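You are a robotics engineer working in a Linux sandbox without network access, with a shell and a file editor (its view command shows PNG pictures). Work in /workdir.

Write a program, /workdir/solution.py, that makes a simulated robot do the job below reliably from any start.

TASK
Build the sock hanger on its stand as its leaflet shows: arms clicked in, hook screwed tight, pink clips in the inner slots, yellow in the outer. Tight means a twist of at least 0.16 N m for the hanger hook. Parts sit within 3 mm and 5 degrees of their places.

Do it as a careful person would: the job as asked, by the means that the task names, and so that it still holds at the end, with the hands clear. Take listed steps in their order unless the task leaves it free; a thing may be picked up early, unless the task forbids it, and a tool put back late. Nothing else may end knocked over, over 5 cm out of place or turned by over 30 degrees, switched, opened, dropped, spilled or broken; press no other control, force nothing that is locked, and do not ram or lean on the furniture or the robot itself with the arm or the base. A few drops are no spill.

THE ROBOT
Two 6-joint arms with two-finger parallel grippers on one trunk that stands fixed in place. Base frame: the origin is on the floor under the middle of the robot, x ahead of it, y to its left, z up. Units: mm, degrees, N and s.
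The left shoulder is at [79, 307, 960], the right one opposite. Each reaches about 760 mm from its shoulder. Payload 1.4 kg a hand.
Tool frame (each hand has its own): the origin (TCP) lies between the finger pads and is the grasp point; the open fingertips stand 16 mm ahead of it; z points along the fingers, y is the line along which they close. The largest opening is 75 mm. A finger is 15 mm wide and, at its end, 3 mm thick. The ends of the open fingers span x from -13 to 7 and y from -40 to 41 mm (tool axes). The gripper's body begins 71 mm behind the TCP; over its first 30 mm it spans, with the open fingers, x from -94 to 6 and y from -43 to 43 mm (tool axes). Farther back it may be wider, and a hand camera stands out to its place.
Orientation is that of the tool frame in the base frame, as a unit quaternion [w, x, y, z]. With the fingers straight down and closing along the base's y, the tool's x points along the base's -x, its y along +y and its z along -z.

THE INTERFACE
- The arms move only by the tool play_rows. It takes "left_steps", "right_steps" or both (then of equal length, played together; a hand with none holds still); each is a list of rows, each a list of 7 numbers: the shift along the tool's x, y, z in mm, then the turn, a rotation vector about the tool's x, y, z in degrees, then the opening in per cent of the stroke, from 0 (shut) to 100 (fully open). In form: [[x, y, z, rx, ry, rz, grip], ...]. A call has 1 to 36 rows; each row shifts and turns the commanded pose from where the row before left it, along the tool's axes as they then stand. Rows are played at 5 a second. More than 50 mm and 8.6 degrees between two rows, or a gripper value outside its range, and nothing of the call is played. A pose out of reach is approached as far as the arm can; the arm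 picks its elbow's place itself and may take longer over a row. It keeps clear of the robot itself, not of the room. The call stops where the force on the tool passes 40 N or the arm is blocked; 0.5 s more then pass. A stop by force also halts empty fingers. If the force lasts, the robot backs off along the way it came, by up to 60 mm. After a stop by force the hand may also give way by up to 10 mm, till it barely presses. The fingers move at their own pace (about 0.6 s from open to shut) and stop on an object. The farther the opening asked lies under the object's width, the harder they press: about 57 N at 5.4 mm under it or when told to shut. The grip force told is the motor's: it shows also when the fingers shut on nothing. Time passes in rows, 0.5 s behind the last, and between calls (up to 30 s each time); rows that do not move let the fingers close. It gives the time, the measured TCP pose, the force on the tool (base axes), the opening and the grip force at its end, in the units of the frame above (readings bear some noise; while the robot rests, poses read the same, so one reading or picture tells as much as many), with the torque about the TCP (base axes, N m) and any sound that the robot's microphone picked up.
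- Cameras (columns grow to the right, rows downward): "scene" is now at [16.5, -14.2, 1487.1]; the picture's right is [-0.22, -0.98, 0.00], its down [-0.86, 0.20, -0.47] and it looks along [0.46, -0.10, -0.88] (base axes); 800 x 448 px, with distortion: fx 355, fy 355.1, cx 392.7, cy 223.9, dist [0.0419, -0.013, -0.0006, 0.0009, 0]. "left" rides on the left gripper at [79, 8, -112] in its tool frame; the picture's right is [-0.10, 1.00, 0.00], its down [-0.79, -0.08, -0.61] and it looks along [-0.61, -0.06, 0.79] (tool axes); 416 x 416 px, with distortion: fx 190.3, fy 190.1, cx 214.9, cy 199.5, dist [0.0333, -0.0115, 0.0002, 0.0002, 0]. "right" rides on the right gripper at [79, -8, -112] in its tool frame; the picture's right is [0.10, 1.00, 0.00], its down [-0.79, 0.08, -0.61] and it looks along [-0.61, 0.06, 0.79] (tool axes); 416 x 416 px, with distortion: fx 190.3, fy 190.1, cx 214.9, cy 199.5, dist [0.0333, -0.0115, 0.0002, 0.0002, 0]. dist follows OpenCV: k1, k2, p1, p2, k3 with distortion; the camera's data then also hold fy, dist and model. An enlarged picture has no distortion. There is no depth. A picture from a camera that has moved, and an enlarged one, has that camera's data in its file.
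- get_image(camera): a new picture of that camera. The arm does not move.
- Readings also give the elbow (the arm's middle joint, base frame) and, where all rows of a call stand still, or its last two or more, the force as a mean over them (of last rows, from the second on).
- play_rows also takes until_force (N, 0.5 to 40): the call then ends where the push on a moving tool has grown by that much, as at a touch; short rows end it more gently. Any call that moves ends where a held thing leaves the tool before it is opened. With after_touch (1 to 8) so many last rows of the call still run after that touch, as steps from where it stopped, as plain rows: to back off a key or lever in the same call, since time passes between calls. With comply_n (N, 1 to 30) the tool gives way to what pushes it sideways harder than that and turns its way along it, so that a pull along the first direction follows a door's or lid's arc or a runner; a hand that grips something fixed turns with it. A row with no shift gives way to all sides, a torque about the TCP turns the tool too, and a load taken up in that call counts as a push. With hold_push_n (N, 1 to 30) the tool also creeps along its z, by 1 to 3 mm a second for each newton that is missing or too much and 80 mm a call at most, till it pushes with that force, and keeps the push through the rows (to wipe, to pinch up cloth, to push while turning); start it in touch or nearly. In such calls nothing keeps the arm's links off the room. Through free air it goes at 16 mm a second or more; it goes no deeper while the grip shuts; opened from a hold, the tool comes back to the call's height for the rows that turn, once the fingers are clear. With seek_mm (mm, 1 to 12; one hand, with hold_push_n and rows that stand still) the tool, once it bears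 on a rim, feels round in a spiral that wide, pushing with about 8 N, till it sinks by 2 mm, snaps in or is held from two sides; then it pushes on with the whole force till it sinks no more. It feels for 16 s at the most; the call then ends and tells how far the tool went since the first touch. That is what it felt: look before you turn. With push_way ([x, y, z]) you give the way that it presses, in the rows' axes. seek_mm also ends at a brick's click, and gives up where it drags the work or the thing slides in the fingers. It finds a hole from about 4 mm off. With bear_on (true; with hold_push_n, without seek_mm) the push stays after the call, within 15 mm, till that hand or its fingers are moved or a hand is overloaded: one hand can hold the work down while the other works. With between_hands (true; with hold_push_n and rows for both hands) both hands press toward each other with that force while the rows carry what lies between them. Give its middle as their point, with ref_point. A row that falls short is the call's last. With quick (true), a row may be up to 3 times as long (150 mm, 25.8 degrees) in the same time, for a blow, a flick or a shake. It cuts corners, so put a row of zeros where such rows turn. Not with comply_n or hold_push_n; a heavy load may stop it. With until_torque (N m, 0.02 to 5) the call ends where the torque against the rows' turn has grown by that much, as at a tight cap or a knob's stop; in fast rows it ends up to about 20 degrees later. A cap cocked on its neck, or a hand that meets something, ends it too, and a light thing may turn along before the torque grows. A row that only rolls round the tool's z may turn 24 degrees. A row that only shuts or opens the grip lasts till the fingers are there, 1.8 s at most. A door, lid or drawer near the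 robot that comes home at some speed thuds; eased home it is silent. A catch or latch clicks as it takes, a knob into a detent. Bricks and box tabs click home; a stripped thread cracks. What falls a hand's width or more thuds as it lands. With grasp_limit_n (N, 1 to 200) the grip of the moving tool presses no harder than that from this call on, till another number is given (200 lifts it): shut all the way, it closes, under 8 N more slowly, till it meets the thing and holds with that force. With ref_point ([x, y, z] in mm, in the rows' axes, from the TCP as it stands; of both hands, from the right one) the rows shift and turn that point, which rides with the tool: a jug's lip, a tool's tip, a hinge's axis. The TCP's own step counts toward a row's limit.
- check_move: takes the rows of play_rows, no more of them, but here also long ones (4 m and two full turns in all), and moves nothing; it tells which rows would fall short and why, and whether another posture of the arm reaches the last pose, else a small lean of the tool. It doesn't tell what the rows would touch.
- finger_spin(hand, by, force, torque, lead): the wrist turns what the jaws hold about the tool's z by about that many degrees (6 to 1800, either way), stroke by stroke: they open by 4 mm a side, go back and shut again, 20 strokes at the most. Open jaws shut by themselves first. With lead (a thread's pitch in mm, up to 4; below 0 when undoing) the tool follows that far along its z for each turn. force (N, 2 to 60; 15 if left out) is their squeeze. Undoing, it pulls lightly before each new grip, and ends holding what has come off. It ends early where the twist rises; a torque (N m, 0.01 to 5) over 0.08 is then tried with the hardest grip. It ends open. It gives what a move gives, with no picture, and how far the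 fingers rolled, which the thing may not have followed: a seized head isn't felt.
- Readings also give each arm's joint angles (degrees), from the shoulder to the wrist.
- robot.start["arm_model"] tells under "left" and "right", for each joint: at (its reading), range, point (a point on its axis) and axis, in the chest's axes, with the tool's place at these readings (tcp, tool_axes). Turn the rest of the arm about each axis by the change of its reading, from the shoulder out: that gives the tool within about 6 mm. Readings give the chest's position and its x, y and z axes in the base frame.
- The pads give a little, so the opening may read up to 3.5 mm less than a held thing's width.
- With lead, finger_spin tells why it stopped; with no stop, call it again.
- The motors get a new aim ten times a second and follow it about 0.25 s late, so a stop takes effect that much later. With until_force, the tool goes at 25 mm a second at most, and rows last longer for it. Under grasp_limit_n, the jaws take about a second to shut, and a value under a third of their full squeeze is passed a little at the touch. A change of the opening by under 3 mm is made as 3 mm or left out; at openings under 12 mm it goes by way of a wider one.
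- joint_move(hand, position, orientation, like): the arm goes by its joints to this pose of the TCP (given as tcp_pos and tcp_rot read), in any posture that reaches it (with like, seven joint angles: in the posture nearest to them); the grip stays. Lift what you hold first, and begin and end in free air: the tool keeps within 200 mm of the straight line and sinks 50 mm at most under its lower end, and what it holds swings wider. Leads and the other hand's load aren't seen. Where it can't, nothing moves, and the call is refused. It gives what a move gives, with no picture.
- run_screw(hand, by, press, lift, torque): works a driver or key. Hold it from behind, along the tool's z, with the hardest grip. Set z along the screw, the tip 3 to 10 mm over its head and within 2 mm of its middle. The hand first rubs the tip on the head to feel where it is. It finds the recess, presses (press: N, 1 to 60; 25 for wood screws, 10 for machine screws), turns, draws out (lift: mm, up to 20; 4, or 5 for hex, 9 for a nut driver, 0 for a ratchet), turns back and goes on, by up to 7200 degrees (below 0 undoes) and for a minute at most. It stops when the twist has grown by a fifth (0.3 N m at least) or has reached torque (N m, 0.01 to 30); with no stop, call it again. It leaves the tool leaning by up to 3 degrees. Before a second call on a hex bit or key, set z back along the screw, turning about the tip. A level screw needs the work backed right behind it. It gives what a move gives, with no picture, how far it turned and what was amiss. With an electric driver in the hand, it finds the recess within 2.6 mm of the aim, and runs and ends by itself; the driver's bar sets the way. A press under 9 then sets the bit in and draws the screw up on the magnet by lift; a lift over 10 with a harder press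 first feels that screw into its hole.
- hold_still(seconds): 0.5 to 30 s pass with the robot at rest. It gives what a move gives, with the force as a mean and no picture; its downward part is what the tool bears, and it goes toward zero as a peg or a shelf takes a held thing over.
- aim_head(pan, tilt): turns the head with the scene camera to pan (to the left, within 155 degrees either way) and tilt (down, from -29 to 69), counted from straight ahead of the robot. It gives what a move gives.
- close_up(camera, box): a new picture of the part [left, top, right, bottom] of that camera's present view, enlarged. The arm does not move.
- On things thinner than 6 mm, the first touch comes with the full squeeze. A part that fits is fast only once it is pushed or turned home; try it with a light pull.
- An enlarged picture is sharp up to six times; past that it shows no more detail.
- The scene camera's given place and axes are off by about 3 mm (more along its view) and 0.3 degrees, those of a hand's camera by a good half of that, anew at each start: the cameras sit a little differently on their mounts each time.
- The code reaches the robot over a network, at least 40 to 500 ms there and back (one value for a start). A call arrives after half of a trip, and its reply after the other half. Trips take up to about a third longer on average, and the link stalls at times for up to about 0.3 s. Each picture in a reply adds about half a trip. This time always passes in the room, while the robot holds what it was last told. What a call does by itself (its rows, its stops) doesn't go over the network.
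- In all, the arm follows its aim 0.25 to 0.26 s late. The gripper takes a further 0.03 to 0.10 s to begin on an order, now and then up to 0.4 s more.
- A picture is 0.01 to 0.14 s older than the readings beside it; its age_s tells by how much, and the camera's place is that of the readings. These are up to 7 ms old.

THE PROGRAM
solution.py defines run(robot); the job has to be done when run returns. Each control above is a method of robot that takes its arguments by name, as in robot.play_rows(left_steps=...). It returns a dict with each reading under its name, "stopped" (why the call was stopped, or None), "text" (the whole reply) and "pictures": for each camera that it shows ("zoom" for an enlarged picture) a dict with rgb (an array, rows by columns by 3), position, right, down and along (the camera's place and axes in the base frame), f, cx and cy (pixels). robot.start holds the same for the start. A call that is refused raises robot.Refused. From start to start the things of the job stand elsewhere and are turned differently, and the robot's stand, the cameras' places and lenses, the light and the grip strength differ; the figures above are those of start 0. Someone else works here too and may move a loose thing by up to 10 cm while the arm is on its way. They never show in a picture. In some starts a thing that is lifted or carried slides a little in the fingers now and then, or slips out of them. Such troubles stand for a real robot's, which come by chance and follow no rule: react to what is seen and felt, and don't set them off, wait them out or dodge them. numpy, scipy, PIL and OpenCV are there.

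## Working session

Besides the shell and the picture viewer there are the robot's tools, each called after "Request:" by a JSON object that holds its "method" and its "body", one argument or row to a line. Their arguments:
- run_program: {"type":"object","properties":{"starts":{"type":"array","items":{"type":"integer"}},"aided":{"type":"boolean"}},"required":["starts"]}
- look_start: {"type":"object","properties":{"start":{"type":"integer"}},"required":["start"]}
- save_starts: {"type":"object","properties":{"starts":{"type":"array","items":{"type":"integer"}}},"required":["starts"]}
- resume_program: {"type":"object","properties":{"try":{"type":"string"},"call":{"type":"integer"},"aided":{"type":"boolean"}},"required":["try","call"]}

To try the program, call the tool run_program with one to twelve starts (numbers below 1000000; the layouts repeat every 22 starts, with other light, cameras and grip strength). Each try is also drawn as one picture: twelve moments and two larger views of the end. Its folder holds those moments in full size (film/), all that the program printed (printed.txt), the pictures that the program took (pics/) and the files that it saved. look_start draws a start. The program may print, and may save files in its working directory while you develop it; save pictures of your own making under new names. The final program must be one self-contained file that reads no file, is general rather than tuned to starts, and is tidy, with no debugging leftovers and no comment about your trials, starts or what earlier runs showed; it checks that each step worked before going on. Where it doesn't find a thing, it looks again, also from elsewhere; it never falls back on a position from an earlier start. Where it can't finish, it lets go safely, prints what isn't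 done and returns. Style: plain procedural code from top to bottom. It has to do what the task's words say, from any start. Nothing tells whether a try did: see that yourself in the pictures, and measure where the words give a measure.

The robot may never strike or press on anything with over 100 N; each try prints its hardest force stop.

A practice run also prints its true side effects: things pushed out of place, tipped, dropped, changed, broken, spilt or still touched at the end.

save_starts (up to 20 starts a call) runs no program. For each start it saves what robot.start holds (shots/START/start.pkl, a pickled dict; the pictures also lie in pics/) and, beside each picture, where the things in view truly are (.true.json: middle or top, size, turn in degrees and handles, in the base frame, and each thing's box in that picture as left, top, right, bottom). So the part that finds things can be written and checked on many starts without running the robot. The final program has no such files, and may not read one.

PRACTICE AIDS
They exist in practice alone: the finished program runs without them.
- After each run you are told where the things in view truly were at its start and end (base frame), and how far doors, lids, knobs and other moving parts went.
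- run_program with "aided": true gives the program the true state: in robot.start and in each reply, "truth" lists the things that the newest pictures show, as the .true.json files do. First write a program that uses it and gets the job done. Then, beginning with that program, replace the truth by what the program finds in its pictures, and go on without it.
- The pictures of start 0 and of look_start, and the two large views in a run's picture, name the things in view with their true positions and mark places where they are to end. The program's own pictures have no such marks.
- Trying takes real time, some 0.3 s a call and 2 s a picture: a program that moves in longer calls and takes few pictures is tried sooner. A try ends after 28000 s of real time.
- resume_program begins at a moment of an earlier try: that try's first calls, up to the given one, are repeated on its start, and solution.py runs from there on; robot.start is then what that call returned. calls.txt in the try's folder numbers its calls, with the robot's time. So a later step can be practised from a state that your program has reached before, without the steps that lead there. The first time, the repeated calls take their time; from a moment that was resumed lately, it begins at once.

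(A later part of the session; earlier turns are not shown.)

View /tmp/a.png

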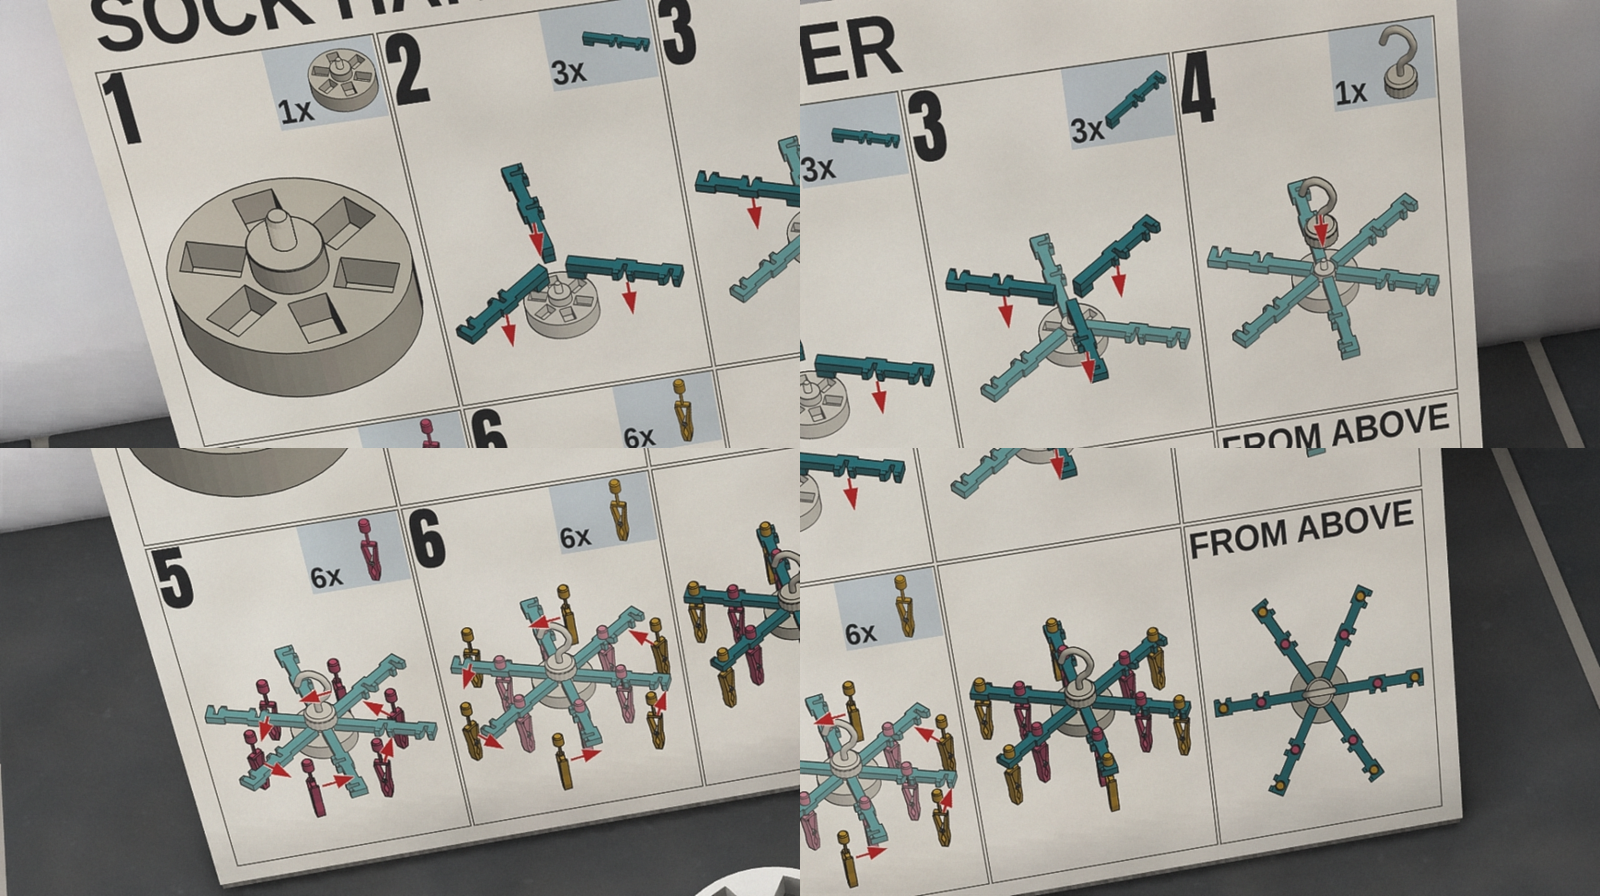

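View /tmp/b.png

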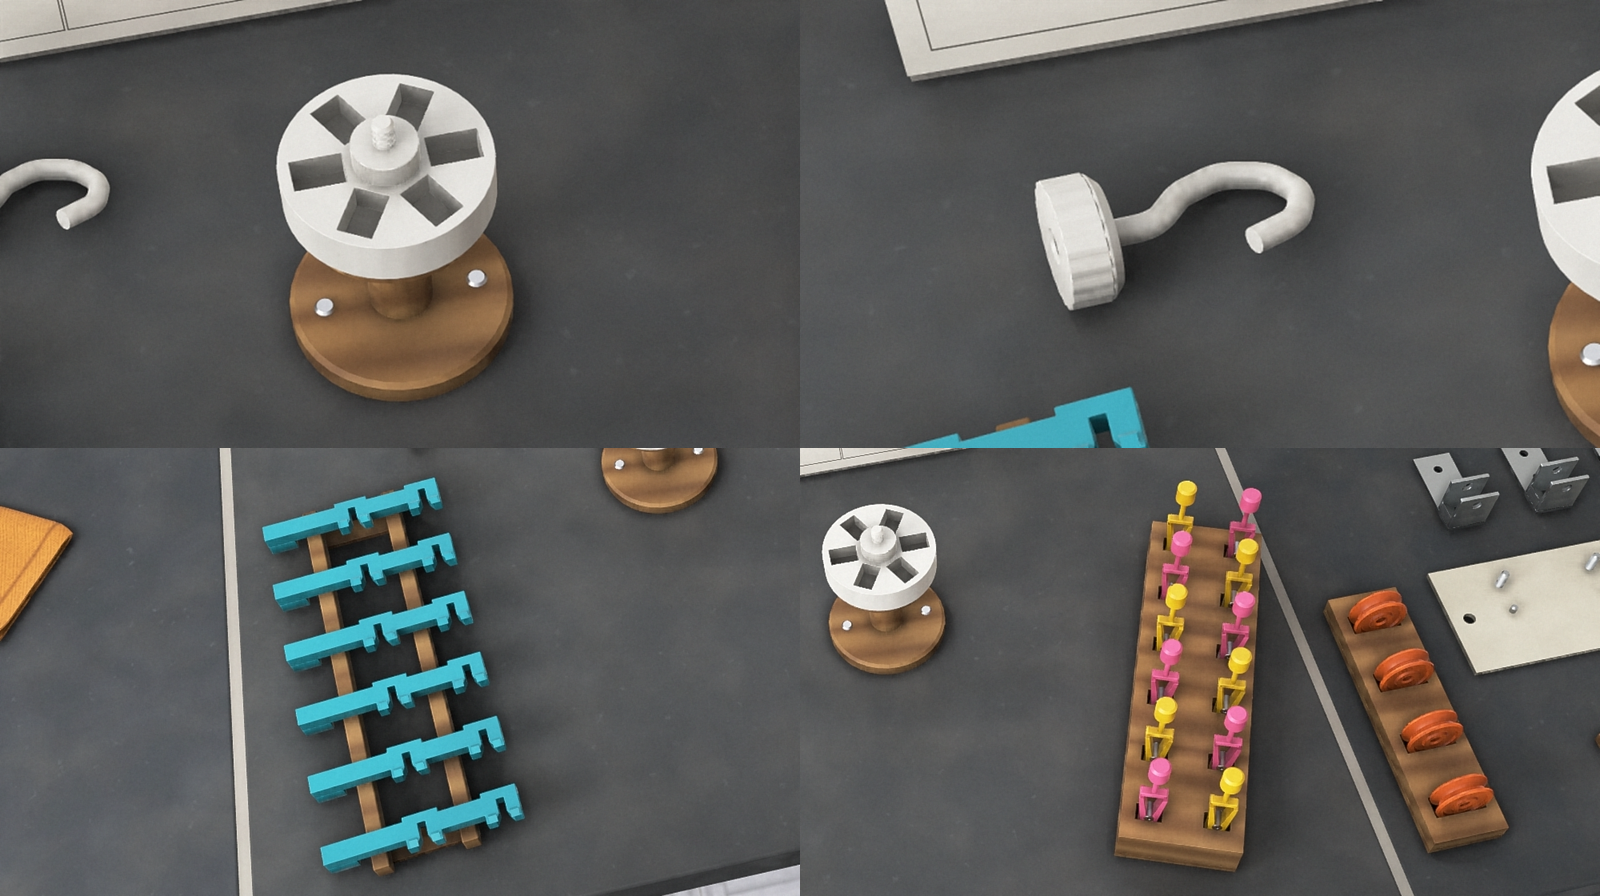

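```bash
cd /workdir; mkdir -p tools; cat > tools/mont.py <<'EOF'
import sys
from PIL import Image, ImageDraw
def mont(fs,n,name,scale=1.0,label=True):
    ims=[Image.open(f).convert('RGB') if isinstance(f,str) else f for f in fs]
    ims=[im.resize((int(im.width*scale),int(im.height*scale)),Image.LANCZOS) for im in ims]
    w=max(i.width for i in ims);h=max(i.height for i in ims)
    m=Image.new('RGB',(w*n,h*((len(ims)+n-1)//n)))
    for i,im in enumerate(ims):
        m.paste(im,((i%n)*w,(i//n)*h))
        if label and isinstance(fs[i],str):
            ImageDraw.Draw(m).text(((i%n)*w+3,(i//n)*h+3),'/'.join(fs[i].split('/')[-3:]),fill=(255,0,0))
    m.save(name)
if __name__=='__main__':
    mont(sys.argv[4:],int(sys.argv[2]),sys.argv[1],float(sys.argv[3]))
EOF
python3 tools/mont.py /tmp/a.png 2 1 shots/{2,3,4,5,6,7}/pics/000_scene.png
python3 tools/mont.py /tmp/b.png 2 1 shots/{8,9,10,11,12,13}/pics/000_scene.png
python3 tools/mont.py /tmp/c.png 2 1 shots/{14,15,16,17,18,19,20,21}/pics/000_scene.png
python3 - <<'EOF'
import json,pickle
for s in range(22):
    th=json.load(open(f'shots/{s}/pics/000_scene.true.json'))['things']
    d=pickle.load(open(f'shots/{s}/start.pkl','rb'))
    print(s,d['head pan, tilt'],d['left_tcp_pos'],d['right_tcp_pos'],d['chest position'])
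    for t in th:
        if 'clip' not in t['name']: print('   ',t['name'],t['centre'],t['size'],t['yaw'],t['tilt'],t['foot_top_z'],{k:v for k,v in t.items() if k not in('name','centre','size','yaw','tilt','foot_top_z','box')})
    c=[t for t in th if 'clip' in t['name']]
    print('    clips',len(c),set((t['yaw'],t['tilt'],t['centre'][2]) for t in c),c[0]['centre'],c[-1]['centre'])
EOF
```

```text
0 [-12.8, 62.1] [292.6, 409.2, 1008.8] [216.6, -507.0, 1009.7] [0.0, 0.1, 960.0]
    hanger arm [307.0, 125.0, 738.0] [121.0, 21.0, 21.0] -85.0 0 [728.0, 748.0] {}
    hanger arm [355.0, 129.0, 738.0] [121.0, 21.0, 21.0] -85.0 0 [728.0, 748.0] {}
    hanger arm [402.0, 134.0, 738.0] [121.0, 21.0, 21.0] -85.0 0 [728.0, 748.0] {}
    hanger arm [450.0, 138.0, 738.0] [121.0, 21.0, 21.0] -85.0 0 [728.0, 748.0] {}
    hanger arm [498.0, 143.0, 738.0] [121.0, 21.0, 21.0] -85.0 0 [728.0, 748.0] {}
    hanger arm [546.0, 147.0, 738.0] [121.0, 21.0, 21.0] -85.0 0 [728.0, 748.0] {}
    clips 10 {(-112.0, 0, 769.0)} [352.0, -205.0, 769.0] [500.0, -311.0, 769.0]
1 [32.6, 68.8] [294.6, 157.2, 1010.2] [262.2, -456.0, 1009.0] [0.1, 0.0, 959.9]
    hanger arm [321.0, 73.0, 738.0] [121.0, 21.0, 21.0] -43.0 0 [728.0, 748.0] {}
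    hanger arm [228.0, 293.0, 726.0] [121.0, 21.0, 21.0] 33.0 6 [710.0, 742.0] {}
    hanger arm [386.0, 144.0, 738.0] [121.0, 21.0, 21.0] -43.0 0 [728.0, 748.0] {}
    hanger arm [418.0, 179.0, 738.0] [121.0, 21.0, 21.0] -43.0 0 [728.0, 748.0] {}
    hanger arm [451.0, 214.0, 738.0] [121.0, 21.0, 21.0] -43.0 0 [728.0, 748.0] {}
    hanger arm [484.0, 249.0, 738.0] [121.0, 21.0, 21.0] -43.0 0 [728.0, 748.0] {}
    clips 10 {(-75.0, 0, 769.0)} [418.0, -100.0, 769.0] [599.0, -96.0, 769.0]
2 [-6.1, 56.8] [294.8, 406.6, 1008.3] [320.6, -230.6, 1010.4] [-0.1, 0.1, 959.9]
    hanger arm [368.0, -17.0, 738.0] [121.0, 21.0, 21.0] -59.0 0 [728.0, 748.0] {}
    hanger arm [409.0, 8.0, 738.0] [121.0, 21.0, 21.0] -59.0 0 [728.0, 748.0] {}
    hanger arm [450.0, 32.0, 738.0] [121.0, 21.0, 21.0] -59.0 0 [728.0, 748.0] {}
    hanger arm [491.0, 57.0, 738.0] [121.0, 21.0, 21.0] -59.0 0 [728.0, 748.0] {}
    hanger arm [532.0, 82.0, 738.0] [121.0, 21.0, 21.0] -59.0 0 [728.0, 748.0] {}
    hanger arm [574.0, 107.0, 738.0] [121.0, 21.0, 21.0] -59.0 0 [728.0, 748.0] {}
    clips 10 {(-97.0, 0, 769.0)} [344.0, -191.0, 769.0] [514.0, -256.0, 769.0]
3 [3.4, 56.5] [254.4, 98.6, 1010.1] [242.3, -482.4, 1010.3] [-0.1, -0.0, 960.0]
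    hanger arm [320.0, 313.0, 738.0] [121.0, 21.0, 21.0] -117.0 0 [728.0, 748.0] {}
    hanger arm [363.0, 291.0, 738.0] [121.0, 21.0, 21.0] -117.0 0 [728.0, 748.0] {}
    hanger arm [405.0, 269.0, 738.0] [121.0, 21.0, 21.0] -117.0 0 [728.0, 748.0] {}
    hanger arm [470.0, -55.0, 726.0] [121.0, 21.0, 21.0] 122.0 6 [710.0, 742.0] {}
    hanger arm [491.0, 225.0, 738.0] [121.0, 21.0, 21.0] -117.0 0 [728.0, 748.0] {}
    hanger arm [533.0, 203.0, 738.0] [121.0, 21.0, 21.0] -117.0 0 [728.0, 748.0] {}
    clips 10 {(-79.0, 0, 769.0)} [308.0, -247.0, 769.0] [489.0, -258.0, 769.0]
4 [1.8, 61.1] [273.1, 444.1, 1007.6] [302.1, -141.1, 1010.3] [-0.2, 0.2, 960.1]
    hanger arm [309.0, 266.0, 738.0] [121.0, 21.0, 21.0] -102.0 0 [728.0, 748.0] {}
    hanger arm [356.0, 256.0, 738.0] [121.0, 21.0, 21.0] -102.0 0 [728.0, 748.0] {}
    hanger arm [403.0, 246.0, 738.0] [121.0, 21.0, 21.0] -102.0 0 [728.0, 748.0] {}
    hanger arm [450.0, 236.0, 738.0] [121.0, 21.0, 21.0] -102.0 0 [728.0, 748.0] {}
    hanger arm [497.0, 226.0, 738.0] [121.0, 21.0, 21.0] -102.0 0 [728.0, 748.0] {}
    hanger arm [544.0, 216.0, 738.0] [121.0, 21.0, 21.0] -102.0 0 [728.0, 748.0] {}
    clips 10 {(-89.0, 0, 769.0)} [278.0, -187.0, 769.0] [455.0, -227.0, 769.0]
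5 [13.7, 54.0] [278.2, 434.7, 1008.0] [324.5, -225.0, 1010.4] [-0.1, -0.2, 959.9]
    hanger arm [381.0, 169.0, 738.0] [121.0, 21.0, 21.0] -81.0 0 [728.0, 748.0] {}
    hanger arm [461.0, 17.0, 726.0] [121.0, 21.0, 21.0] -165.0 6 [710.0, 742.0] {}
    hanger arm [444.0, 319.0, 726.0] [121.0, 21.0, 21.0] 166.0 6 [710.0, 742.0] {}
    hanger arm [524.0, 191.0, 738.0] [121.0, 21.0, 21.0] -81.0 0 [728.0, 748.0] {}
    hanger arm [571.0, 199.0, 738.0] [121.0, 21.0, 21.0] -81.0 0 [728.0, 748.0] {}
    hanger arm [619.0, 206.0, 738.0] [121.0, 21.0, 21.0] -81.0 0 [728.0, 748.0] {}
    clips 10 {(-101.0, 0, 769.0)} [411.0, -183.0, 769.0] [575.0, -260.0, 769.0]
6 [-7.3, 62.1] [271.4, 18.6, 1009.8] [202.6, -517.6, 1010.0] [-0.0, 0.0, 960.1]
    hanger arm [256.0, 144.0, 738.0] [121.0, 21.0, 21.0] -107.0 0 [728.0, 748.0] {}
    hanger arm [302.0, 130.0, 738.0] [121.0, 21.0, 21.0] -107.0 0 [728.0, 748.0] {}
    hanger arm [426.0, 278.0, 726.0] [121.0, 21.0, 21.0] 170.0 6 [710.0, 742.0] {}
    hanger arm [393.0, 102.0, 738.0] [121.0, 21.0, 21.0] -107.0 0 [728.0, 748.0] {}
    hanger arm [439.0, 88.0, 738.0] [121.0, 21.0, 21.0] -107.0 0 [728.0, 748.0] {}
    hanger arm [485.0, 73.0, 738.0] [121.0, 21.0, 21.0] -107.0 0 [728.0, 748.0] {}
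    clips 10 {(-99.0, 0, 769.0)} [345.0, -268.0, 769.0] [512.0, -339.0, 769.0]
7 [5.3, 67.8] [299.6, 147.8, 1010.4] [301.8, -146.8, 1010.6] [0.0, -0.2, 960.1]
    hanger arm [244.0, 93.0, 738.0] [121.0, 21.0, 21.0] -41.0 0 [728.0, 748.0] {}
    hanger arm [275.0, 129.0, 738.0] [121.0, 21.0, 21.0] -41.0 0 [728.0, 748.0] {}
    hanger arm [307.0, 165.0, 738.0] [121.0, 21.0, 21.0] -41.0 0 [728.0, 748.0] {}
    hanger arm [338.0, 201.0, 738.0] [121.0, 21.0, 21.0] -41.0 0 [728.0, 748.0] {}
    hanger arm [370.0, 237.0, 738.0] [121.0, 21.0, 21.0] -41.0 0 [728.0, 748.0] {}
    hanger arm [402.0, 273.0, 738.0] [121.0, 21.0, 21.0] -41.0 0 [728.0, 748.0] {}
    clips 10 {(-68.0, 0, 769.0)} [424.0, -115.0, 769.0] [604.0, -89.0, 769.0]
8 [6.4, 62.7] [271.2, 33.5, 1010.7] [274.8, -283.8, 1010.1] [0.3, 0.1, 960.0]
    hanger arm [251.0, 63.0, 738.0] [121.0, 21.0, 21.0] -104.0 0 [728.0, 748.0] {}
    hanger arm [297.0, 51.0, 738.0] [121.0, 21.0, 21.0] -104.0 0 [728.0, 748.0] {}
    hanger arm [344.0, 39.0, 738.0] [121.0, 21.0, 21.0] -104.0 0 [728.0, 748.0] {}
    hanger arm [390.0, 27.0, 738.0] [121.0, 21.0, 21.0] -104.0 0 [728.0, 748.0] {}
    hanger arm [437.0, 15.0, 738.0] [121.0, 21.0, 21.0] -104.0 0 [728.0, 748.0] {}
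    hanger arm [483.0, 3.0, 738.0] [121.0, 21.0, 21.0] -104.0 0 [728.0, 748.0] {}
    clips 10 {(-103.0, 0, 769.0)} [376.0, -195.0, 769.0] [537.0, -279.0, 769.0]
9 [-19.0, 62.0] [307.9, 301.1, 1010.2] [292.8, -264.5, 1010.2] [0.1, -0.3, 960.1]
    hanger arm [294.0, 11.0, 738.0] [121.0, 21.0, 21.0] -75.0 0 [728.0, 748.0] {}
    hanger arm [341.0, 24.0, 738.0] [121.0, 21.0, 21.0] -75.0 0 [728.0, 748.0] {}
    hanger arm [387.0, 36.0, 738.0] [121.0, 21.0, 21.0] -75.0 0 [728.0, 748.0] {}
    hanger arm [433.0, 49.0, 738.0] [121.0, 21.0, 21.0] -75.0 0 [728.0, 748.0] {}
    hanger arm [480.0, 61.0, 738.0] [121.0, 21.0, 21.0] -75.0 0 [728.0, 748.0] {}
    hanger arm [526.0, 73.0, 738.0] [121.0, 21.0, 21.0] -75.0 0 [728.0, 748.0] {}
    clips 10 {(-68.0, 0, 769.0)} [345.0, -304.0, 769.0] [525.0, -279.0, 769.0]
10 [-25.0, 64.7] [286.3, 420.5, 1008.0] [226.2, -496.6, 1008.8] [-0.1, 0.2, 960.0]
    hanger arm [447.0, 164.0, 738.0] [121.0, 21.0, 21.0] -125.0 0 [728.0, 748.0] {}
    hanger arm [486.0, 136.0, 738.0] [121.0, 21.0, 21.0] -125.0 0 [728.0, 748.0] {}
    hanger arm [526.0, 109.0, 738.0] [121.0, 21.0, 21.0] -125.0 0 [728.0, 748.0] {}
    hanger arm [565.0, 82.0, 738.0] [121.0, 21.0, 21.0] -125.0 0 [728.0, 748.0] {}
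    hanger arm [605.0, 55.0, 738.0] [121.0, 21.0, 21.0] -125.0 0 [728.0, 748.0] {}
    hanger arm [644.0, 27.0, 738.0] [121.0, 21.0, 21.0] -125.0 0 [728.0, 748.0] {}
    clips 10 {(-160.0, 0, 769.0)} [421.0, -89.0, 769.0] [441.0, -270.0, 769.0]
11 [-0.8, 56.9] [280.2, 434.8, 1009.4] [342.8, -241.9, 1010.2] [0.1, 0.0, 960.0]
    hanger arm [346.0, 235.0, 738.0] [121.0, 21.0, 21.0] -100.0 0 [728.0, 748.0] {}
    hanger arm [393.0, 227.0, 738.0] [121.0, 21.0, 21.0] -100.0 0 [728.0, 748.0] {}
    hanger arm [403.0, 61.0, 726.0] [121.0, 21.0, 21.0] 14.0 6 [710.0, 742.0] {}
    hanger arm [488.0, 210.0, 738.0] [121.0, 21.0, 21.0] -100.0 0 [728.0, 748.0] {}
    hanger arm [535.0, 202.0, 738.0] [121.0, 21.0, 21.0] -100.0 0 [728.0, 748.0] {}
    hanger arm [582.0, 194.0, 738.0] [121.0, 21.0, 21.0] -100.0 0 [728.0, 748.0] {}
    clips 10 {(-81.0, 0, 769.0)} [455.0, -251.0, 769.0] [635.0, -267.0, 769.0]
12 [0.9, 60.3] [284.3, 426.9, 1008.7] [290.1, -167.7, 1010.3] [-0.3, 0.0, 959.8]
    hanger arm [479.0, 199.0, 738.0] [121.0, 21.0, 21.0] -151.0 0 [728.0, 748.0] {}
    hanger arm [593.0, 243.0, 726.0] [121.0, 21.0, 21.0] -68.0 6 [710.0, 742.0] {}
    hanger arm [525.0, 115.0, 738.0] [121.0, 21.0, 21.0] -151.0 0 [728.0, 748.0] {}
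    hanger arm [548.0, 72.0, 738.0] [121.0, 21.0, 21.0] -151.0 0 [728.0, 748.0] {}
    hanger arm [571.0, 30.0, 738.0] [121.0, 21.0, 21.0] -151.0 0 [728.0, 748.0] {}
    hanger arm [593.0, -12.0, 738.0] [121.0, 21.0, 21.0] -151.0 0 [728.0, 748.0] {}
    clips 10 {(-140.0, 0, 769.0)} [321.0, -64.0, 769.0] [401.0, -227.0, 769.0]
13 [2.5, 60.7] [263.1, 70.4, 1010.7] [245.0, -481.0, 1009.5] [-0.0, -0.0, 959.9]
    hanger arm [291.0, 173.0, 738.0] [121.0, 21.0, 21.0] -72.0 0 [728.0, 748.0] {}
    hanger arm [337.0, 188.0, 738.0] [121.0, 21.0, 21.0] -72.0 0 [728.0, 748.0] {}
    hanger arm [382.0, 204.0, 738.0] [121.0, 21.0, 21.0] -72.0 0 [728.0, 748.0] {}
    hanger arm [428.0, 219.0, 738.0] [121.0, 21.0, 21.0] -72.0 0 [728.0, 748.0] {}
    hanger arm [473.0, 234.0, 738.0] [121.0, 21.0, 21.0] -72.0 0 [728.0, 748.0] {}
    hanger arm [519.0, 249.0, 738.0] [121.0, 21.0, 21.0] -72.0 0 [728.0, 748.0] {}
    clips 10 {(-87.0, 0, 769.0)} [350.0, -193.0, 769.0] [528.0, -227.0, 769.0]
14 [-6.3, 63.0] [266.5, 60.5, 1010.2] [310.1, -243.8, 1010.1] [0.1, -0.0, 959.9]
    hanger arm [255.0, 166.0, 738.0] [121.0, 21.0, 21.0] -107.0 0 [728.0, 748.0] {}
    hanger arm [306.0, -31.0, 726.0] [121.0, 21.0, 21.0] -69.0 6 [710.0, 742.0] {}
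    hanger arm [347.0, 139.0, 738.0] [121.0, 21.0, 21.0] -107.0 0 [728.0, 748.0] {}
    hanger arm [360.0, 262.0, 726.0] [121.0, 21.0, 21.0] 173.0 6 [710.0, 742.0] {}
    hanger arm [439.0, 111.0, 738.0] [121.0, 21.0, 21.0] -107.0 0 [728.0, 748.0] {}
    hanger arm [485.0, 97.0, 738.0] [121.0, 21.0, 21.0] -107.0 0 [728.0, 748.0] {}
    clips 10 {(-106.0, 0, 769.0)} [286.0, -201.0, 769.0] [442.0, -293.0, 769.0]
15 [-3.5, 57.8] [283.1, 427.5, 1006.7] [233.2, -490.4, 1010.3] [0.1, 0.1, 959.8]
    hanger arm [344.0, 163.0, 738.0] [121.0, 21.0, 21.0] -86.0 0 [728.0, 748.0] {}
    hanger arm [392.0, 167.0, 738.0] [121.0, 21.0, 21.0] -86.0 0 [728.0, 748.0] {}
    hanger arm [440.0, 171.0, 738.0] [121.0, 21.0, 21.0] -86.0 0 [728.0, 748.0] {}
    hanger arm [446.0, 0.0, 726.0] [121.0, 21.0, 21.0] -78.0 6 [710.0, 742.0] {}
    hanger arm [536.0, 178.0, 738.0] [121.0, 21.0, 21.0] -86.0 0 [728.0, 748.0] {}
    hanger arm [584.0, 181.0, 738.0] [121.0, 21.0, 21.0] -86.0 0 [728.0, 748.0] {}
    clips 10 {(-83.0, 0, 769.0)} [448.0, -228.0, 769.0] [628.0, -251.0, 769.0]
16 [5.9, 55.5] [267.8, 58.2, 1010.1] [215.5, -507.7, 1009.7] [-0.0, -0.1, 959.9]
    hanger arm [316.0, 43.0, 738.0] [121.0, 21.0, 21.0] -71.0 0 [728.0, 748.0] {}
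    hanger arm [361.0, 59.0, 738.0] [121.0, 21.0, 21.0] -71.0 0 [728.0, 748.0] {}
    hanger arm [407.0, 74.0, 738.0] [121.0, 21.0, 21.0] -71.0 0 [728.0, 748.0] {}
    hanger arm [452.0, 90.0, 738.0] [121.0, 21.0, 21.0] -71.0 0 [728.0, 748.0] {}
    hanger arm [497.0, 106.0, 738.0] [121.0, 21.0, 21.0] -71.0 0 [728.0, 748.0] {}
    hanger arm [543.0, 122.0, 738.0] [121.0, 21.0, 21.0] -71.0 0 [728.0, 748.0] {}
    clips 10 {(-60.0, 0, 769.0)} [434.0, -304.0, 769.0] [608.0, -254.0, 769.0]
17 [3.5, 59.3] [288.1, 421.4, 1007.2] [326.8, -221.0, 1010.4] [-0.0, -0.0, 960.0]
    hanger arm [323.0, 101.0, 738.0] [121.0, 21.0, 21.0] -96.0 0 [728.0, 748.0] {}
    hanger arm [371.0, 96.0, 738.0] [121.0, 21.0, 21.0] -96.0 0 [728.0, 748.0] {}
    hanger arm [418.0, 91.0, 738.0] [121.0, 21.0, 21.0] -96.0 0 [728.0, 748.0] {}
    hanger arm [466.0, 85.0, 738.0] [121.0, 21.0, 21.0] -96.0 0 [728.0, 748.0] {}
    hanger arm [514.0, 80.0, 738.0] [121.0, 21.0, 21.0] -96.0 0 [728.0, 748.0] {}
    hanger arm [561.0, 75.0, 738.0] [121.0, 21.0, 21.0] -96.0 0 [728.0, 748.0] {}
    clips 10 {(-59.0, 0, 769.0)} [408.0, -250.0, 769.0] [582.0, -198.0, 769.0]
18 [-18.7, 62.7] [286.2, 424.4, 1009.0] [318.6, -233.2, 1010.3] [0.1, -0.0, 960.2]
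    hanger arm [338.0, 192.0, 738.0] [121.0, 21.0, 21.0] -95.0 0 [728.0, 748.0] {}
    hanger arm [386.0, 188.0, 738.0] [121.0, 21.0, 21.0] -95.0 0 [728.0, 748.0] {}
    hanger arm [442.0, 9.0, 726.0] [121.0, 21.0, 21.0] -161.0 6 [710.0, 742.0] {}
    hanger arm [482.0, 179.0, 738.0] [121.0, 21.0, 21.0] -95.0 0 [728.0, 748.0] {}
    hanger arm [529.0, 174.0, 738.0] [121.0, 21.0, 21.0] -95.0 0 [728.0, 748.0] {}
    hanger arm [577.0, 170.0, 738.0] [121.0, 21.0, 21.0] -95.0 0 [728.0, 748.0] {}
    clips 10 {(-78.0, 0, 769.0)} [354.0, -254.0, 769.0] [535.0, -260.0, 769.0]
19 [-22.2, 63.0] [305.5, 384.3, 1007.7] [337.4, -291.3, 1010.4] [-0.0, -0.1, 959.9]
    hanger arm [413.0, -25.0, 726.0] [121.0, 21.0, 21.0] -3.0 6 [710.0, 742.0] {}
    hanger arm [350.0, 161.0, 738.0] [121.0, 21.0, 21.0] -96.0 0 [728.0, 748.0] {}
    hanger arm [398.0, 156.0, 738.0] [121.0, 21.0, 21.0] -96.0 0 [728.0, 748.0] {}
    hanger arm [445.0, 151.0, 738.0] [121.0, 21.0, 21.0] -96.0 0 [728.0, 748.0] {}
    hanger arm [493.0, 146.0, 738.0] [121.0, 21.0, 21.0] -96.0 0 [728.0, 748.0] {}
    hanger arm [541.0, 141.0, 738.0] [121.0, 21.0, 21.0] -96.0 0 [728.0, 748.0] {}
    clips 10 {(-92.0, 0, 769.0)} [363.0, -308.0, 769.0] [537.0, -358.0, 769.0]
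20 [0.4, 60.2] [271.1, 444.6, 1009.0] [247.5, -477.2, 1010.5] [0.1, -0.1, 960.2]
    hanger arm [289.0, 165.0, 738.0] [121.0, 21.0, 21.0] -86.0 0 [728.0, 748.0] {}
    hanger arm [337.0, 168.0, 738.0] [121.0, 21.0, 21.0] -86.0 0 [728.0, 748.0] {}
    hanger arm [385.0, 172.0, 738.0] [121.0, 21.0, 21.0] -86.0 0 [728.0, 748.0] {}
    hanger arm [433.0, 175.0, 738.0] [121.0, 21.0, 21.0] -86.0 0 [728.0, 748.0] {}
    hanger arm [481.0, 178.0, 738.0] [121.0, 21.0, 21.0] -86.0 0 [728.0, 748.0] {}
    hanger arm [529.0, 182.0, 738.0] [121.0, 21.0, 21.0] -86.0 0 [728.0, 748.0] {}
    clips 10 {(-61.0, 0, 769.0)} [427.0, -204.0, 769.0] [603.0, -158.0, 769.0]
21 [12.1, 50.9] [294.8, 406.3, 1009.6] [214.5, -509.4, 1009.7] [0.1, 0.1, 960.1]
    hanger arm [345.0, 65.0, 738.0] [121.0, 21.0, 21.0] -87.0 0 [728.0, 748.0] {}
    hanger arm [393.0, 68.0, 738.0] [121.0, 21.0, 21.0] -87.0 0 [728.0, 748.0] {}
    hanger arm [441.0, 71.0, 738.0] [121.0, 21.0, 21.0] -87.0 0 [728.0, 748.0] {}
    hanger arm [489.0, 74.0, 738.0] [121.0, 21.0, 21.0] -87.0 0 [728.0, 748.0] {}
    hanger arm [537.0, 76.0, 738.0] [121.0, 21.0, 21.0] -87.0 0 [728.0, 748.0] {}
    hanger arm [619.0, 295.0, 726.0] [121.0, 21.0, 21.0] 9.0 6 [710.0, 742.0] {}
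    clips 10 {(-101.0, 0, 769.0)} [432.0, -229.0, 769.0] [597.0, -305.0, 769.0]
```

View /tmp/a.png

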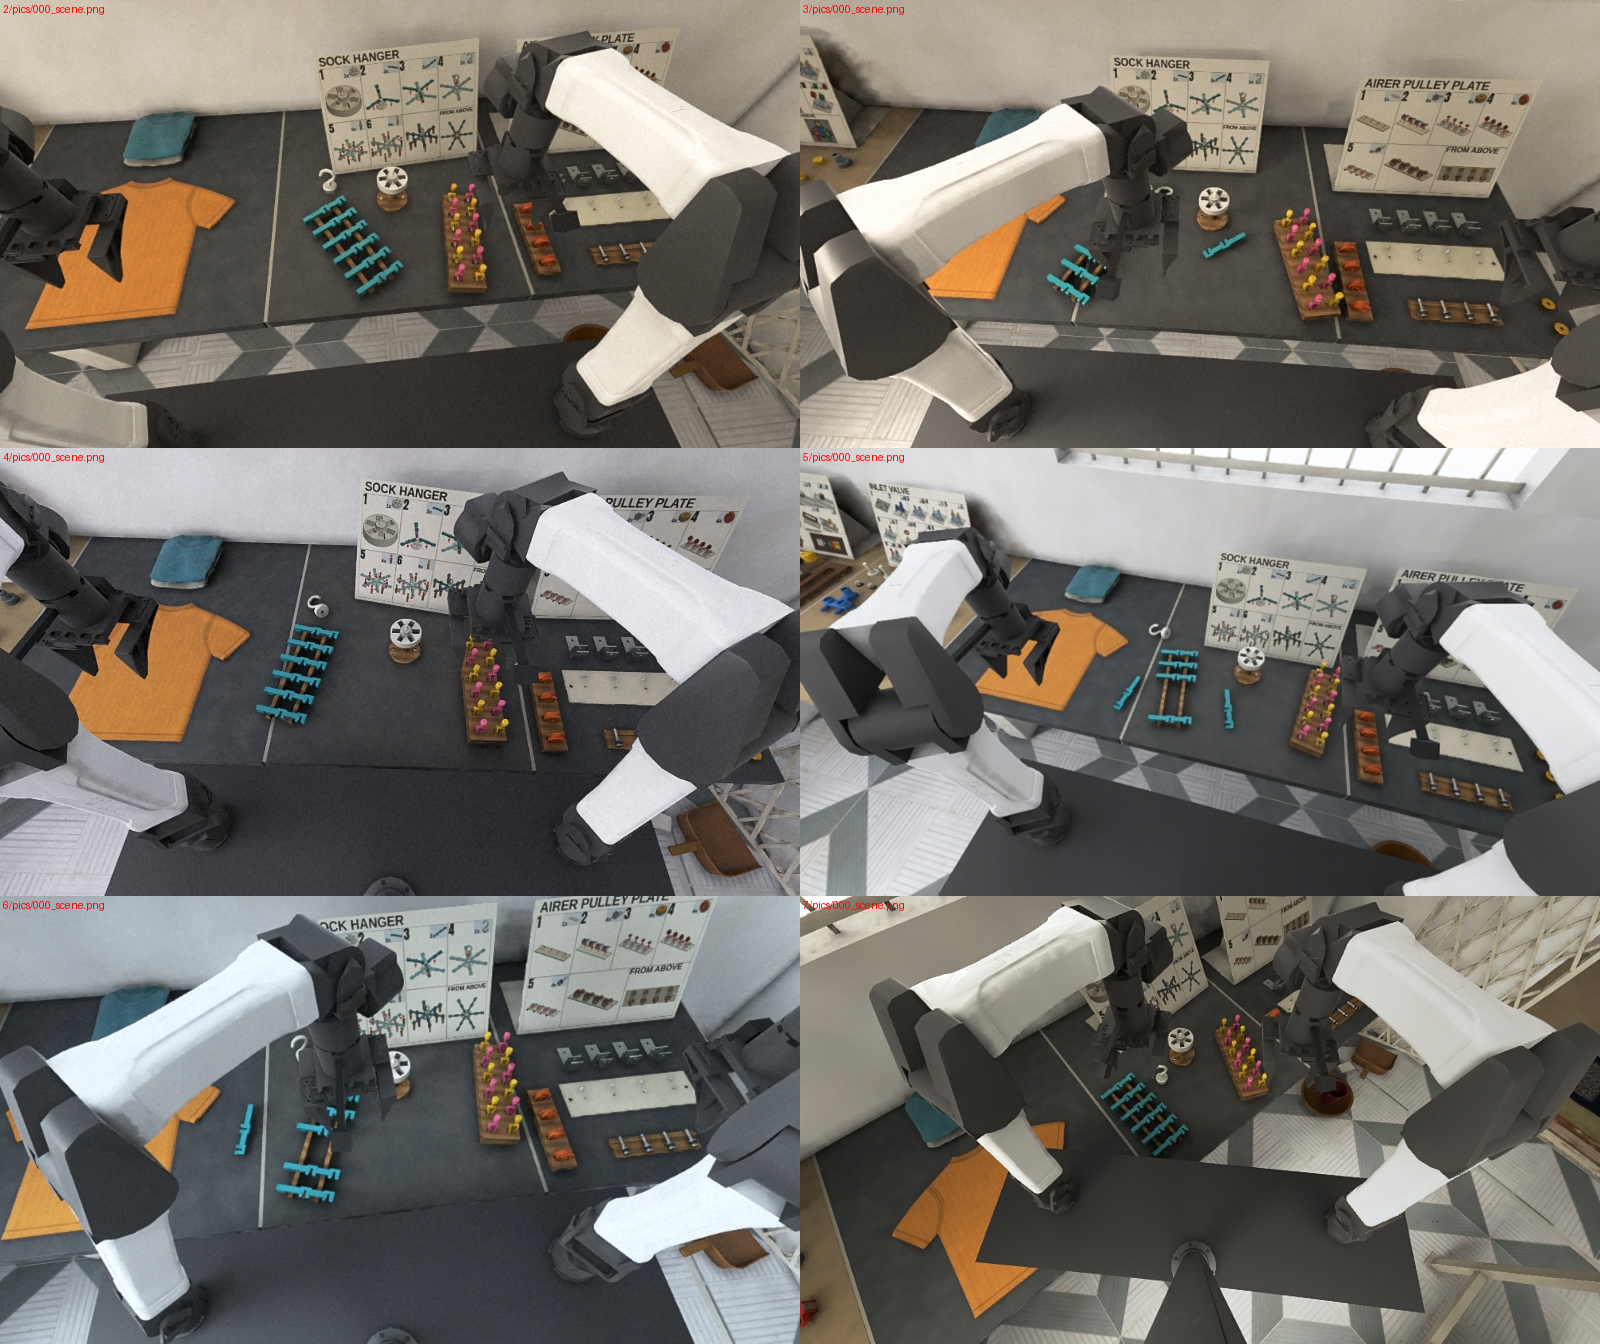

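View /tmp/b.png

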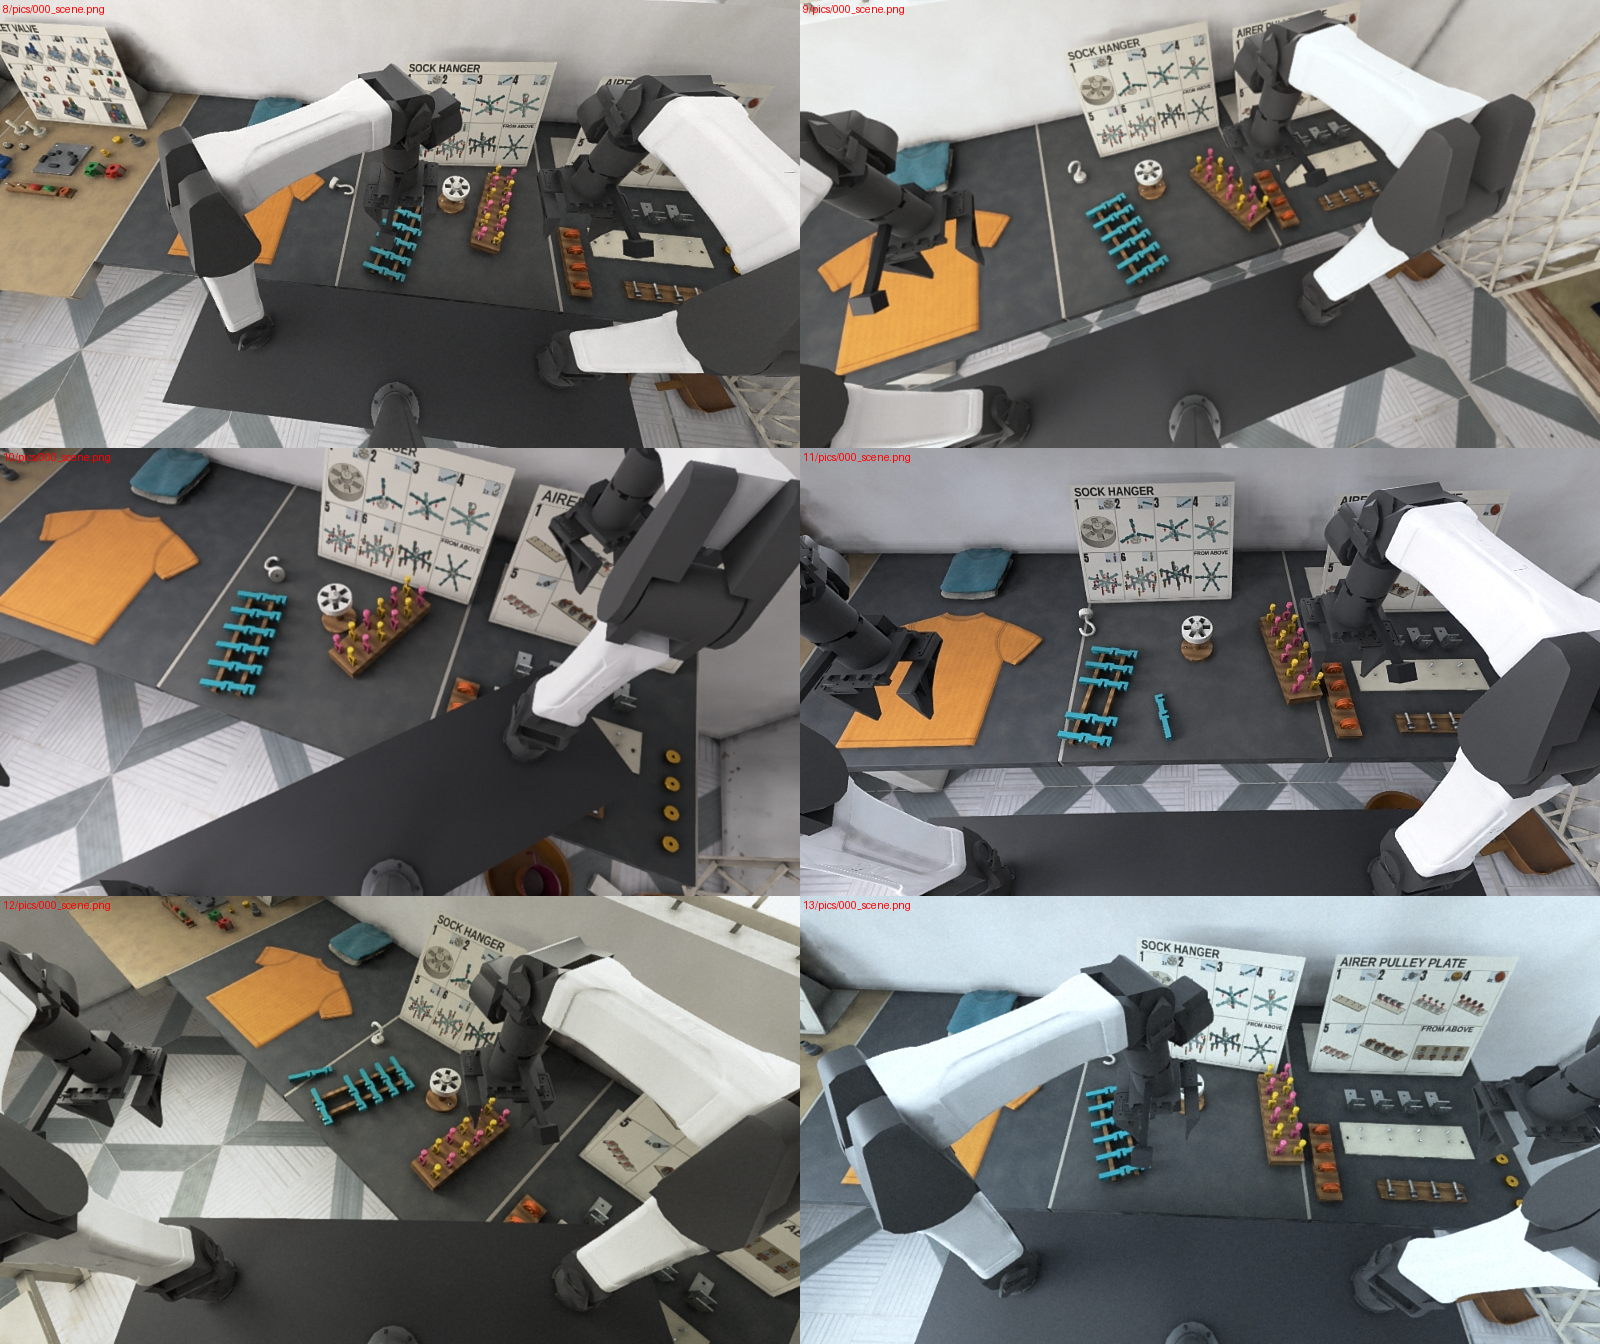

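View /tmp/c.png

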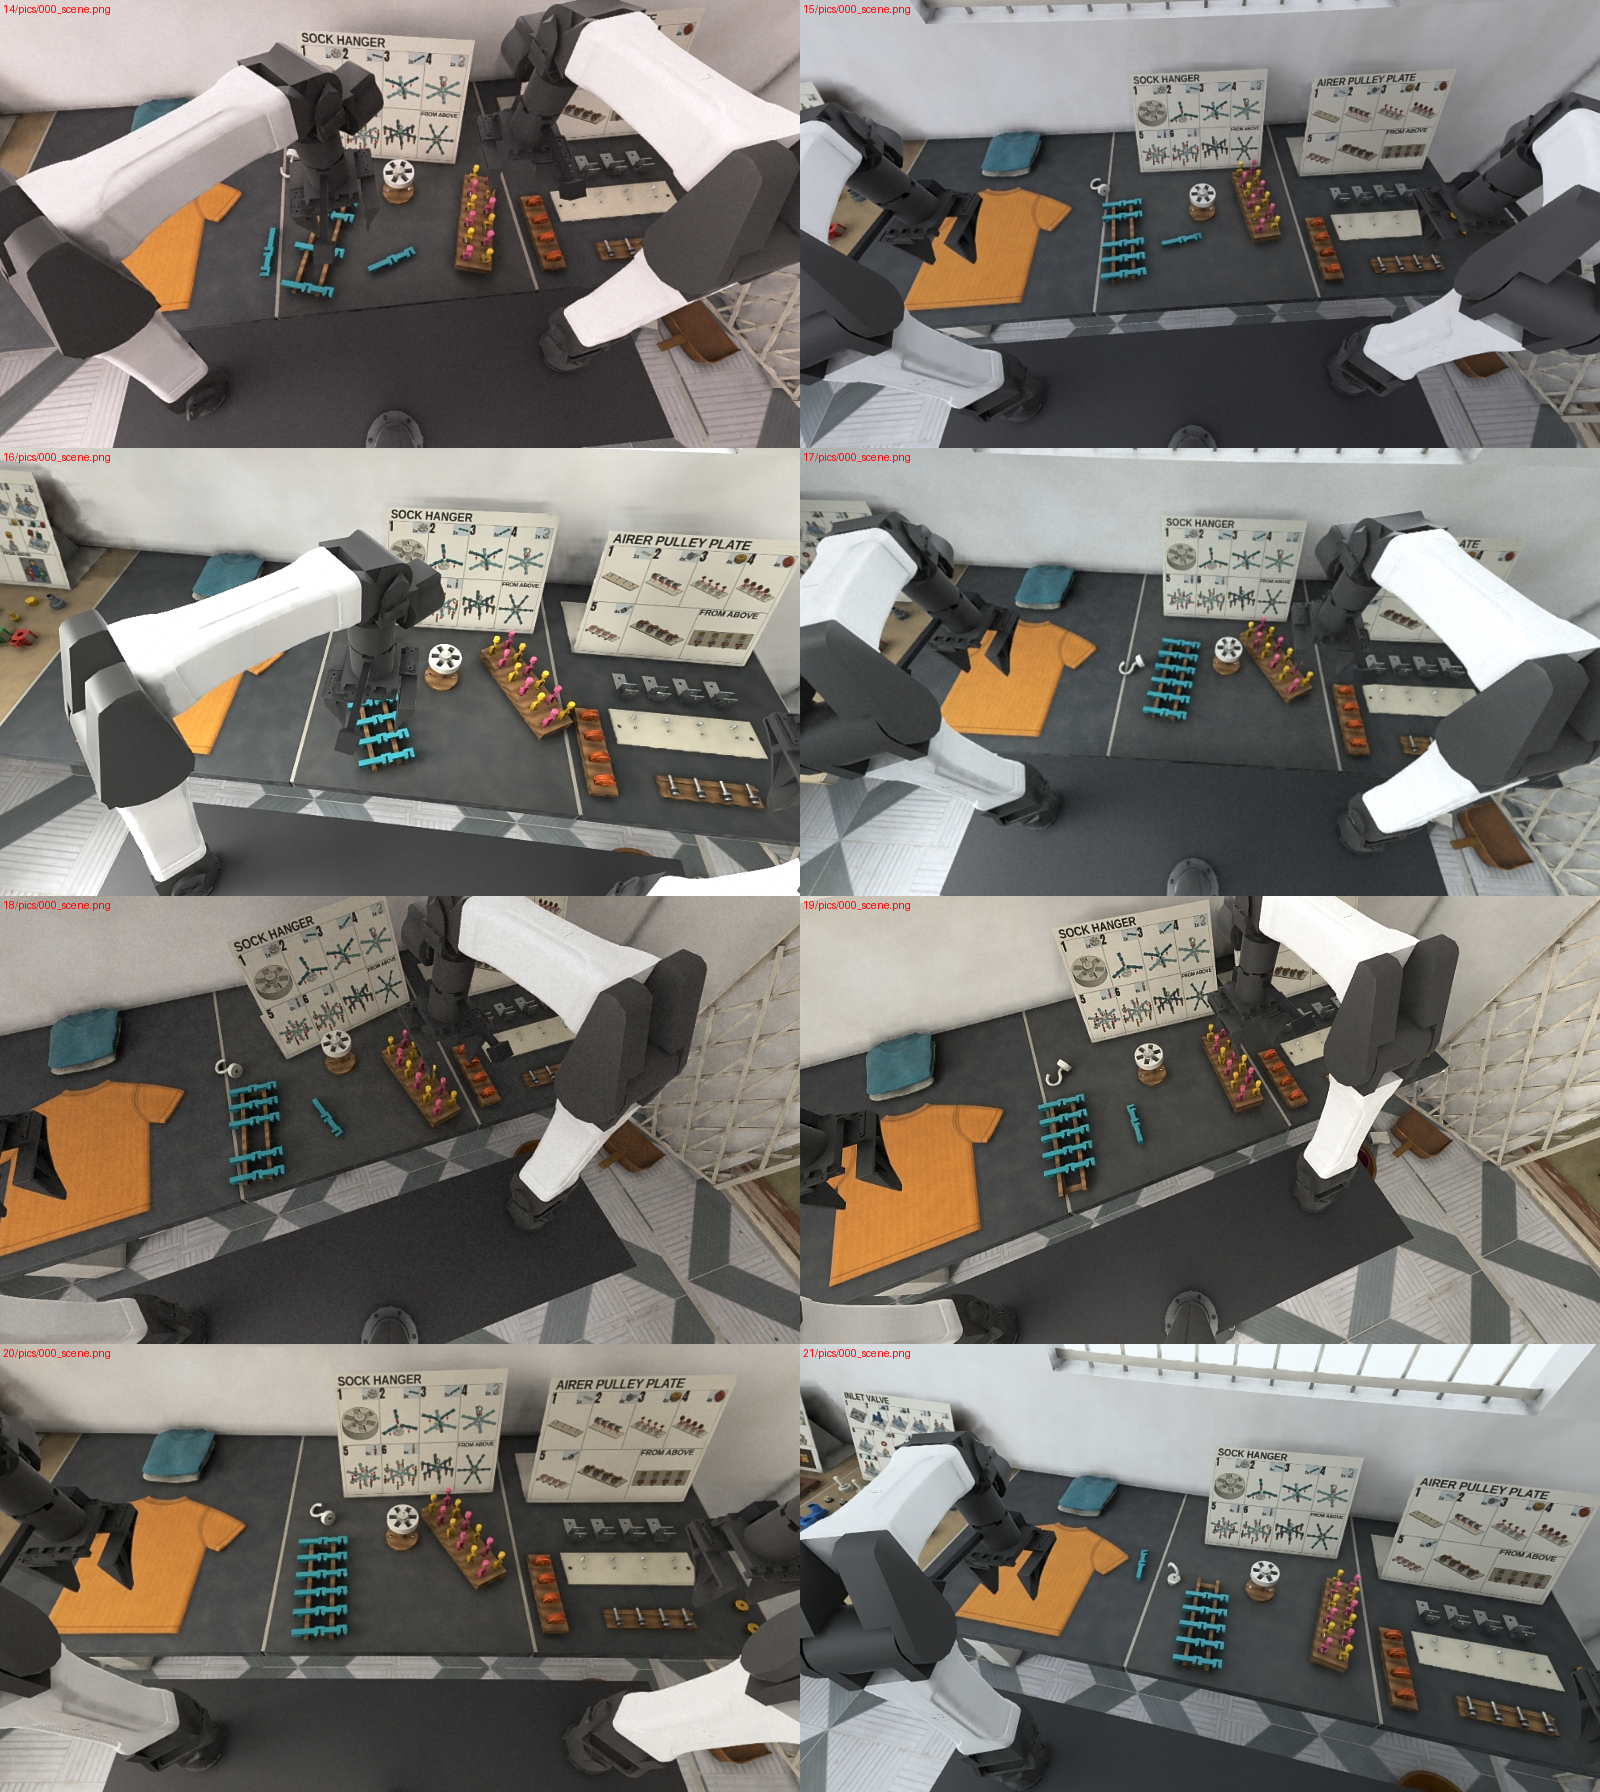

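```bash
cd /workdir; cat > solution.py <<'EOF'
import numpy as np, time, os, sys
def run(robot):
    print(os.getcwd(), os.listdir('.'), os.path.exists('/workdir/tools'), os.cpu_count(), sys.version)
    for i,b in enumerate([[335,135,400,200],[280,140,345,190]]):
        t=time.time()
        r=robot.close_up(camera='scene',box=b)
        print(time.time()-t, list(r.keys()))
        print(r.get('truth'))
    t=time.time()
    r=robot.play_rows(left_steps=[[0,0,5,0,0,0,100]]*2)
    print(time.time()-t, list(r.keys()), list(r['pictures'].keys()))
    print(r['text'])
    for k in range(3):
        t=time.time()
        r=robot.play_rows(left_steps=[[0,0,0,0,0,0,100]]*2)
        print(time.time()-t, r['left_tcp_pos'],r['left_tcp_rot'], r['clock'])
    t=time.time()
    r=robot.hold_still(seconds=1)
    print(time.time()-t, r['text'])
    r=robot.check_move(left_steps=[[-300,0,200,0,0,0,100]])
    print(r)
    t=time.time()
    r=robot.get_image(camera='left')
    print(time.time()-t, r['text'],list(r.keys()))
    t=time.time()
    r=robot.close_up(camera='left',box=[150,150,250,250])
    print(time.time()-t, r['text'],r['pictures']['zoom']['rgb'].shape)
    r=robot.aim_head(pan=0,tilt=55)
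    print(r['text'],list(r['pictures'].keys()))
EOF
```

```text
(no output)
```

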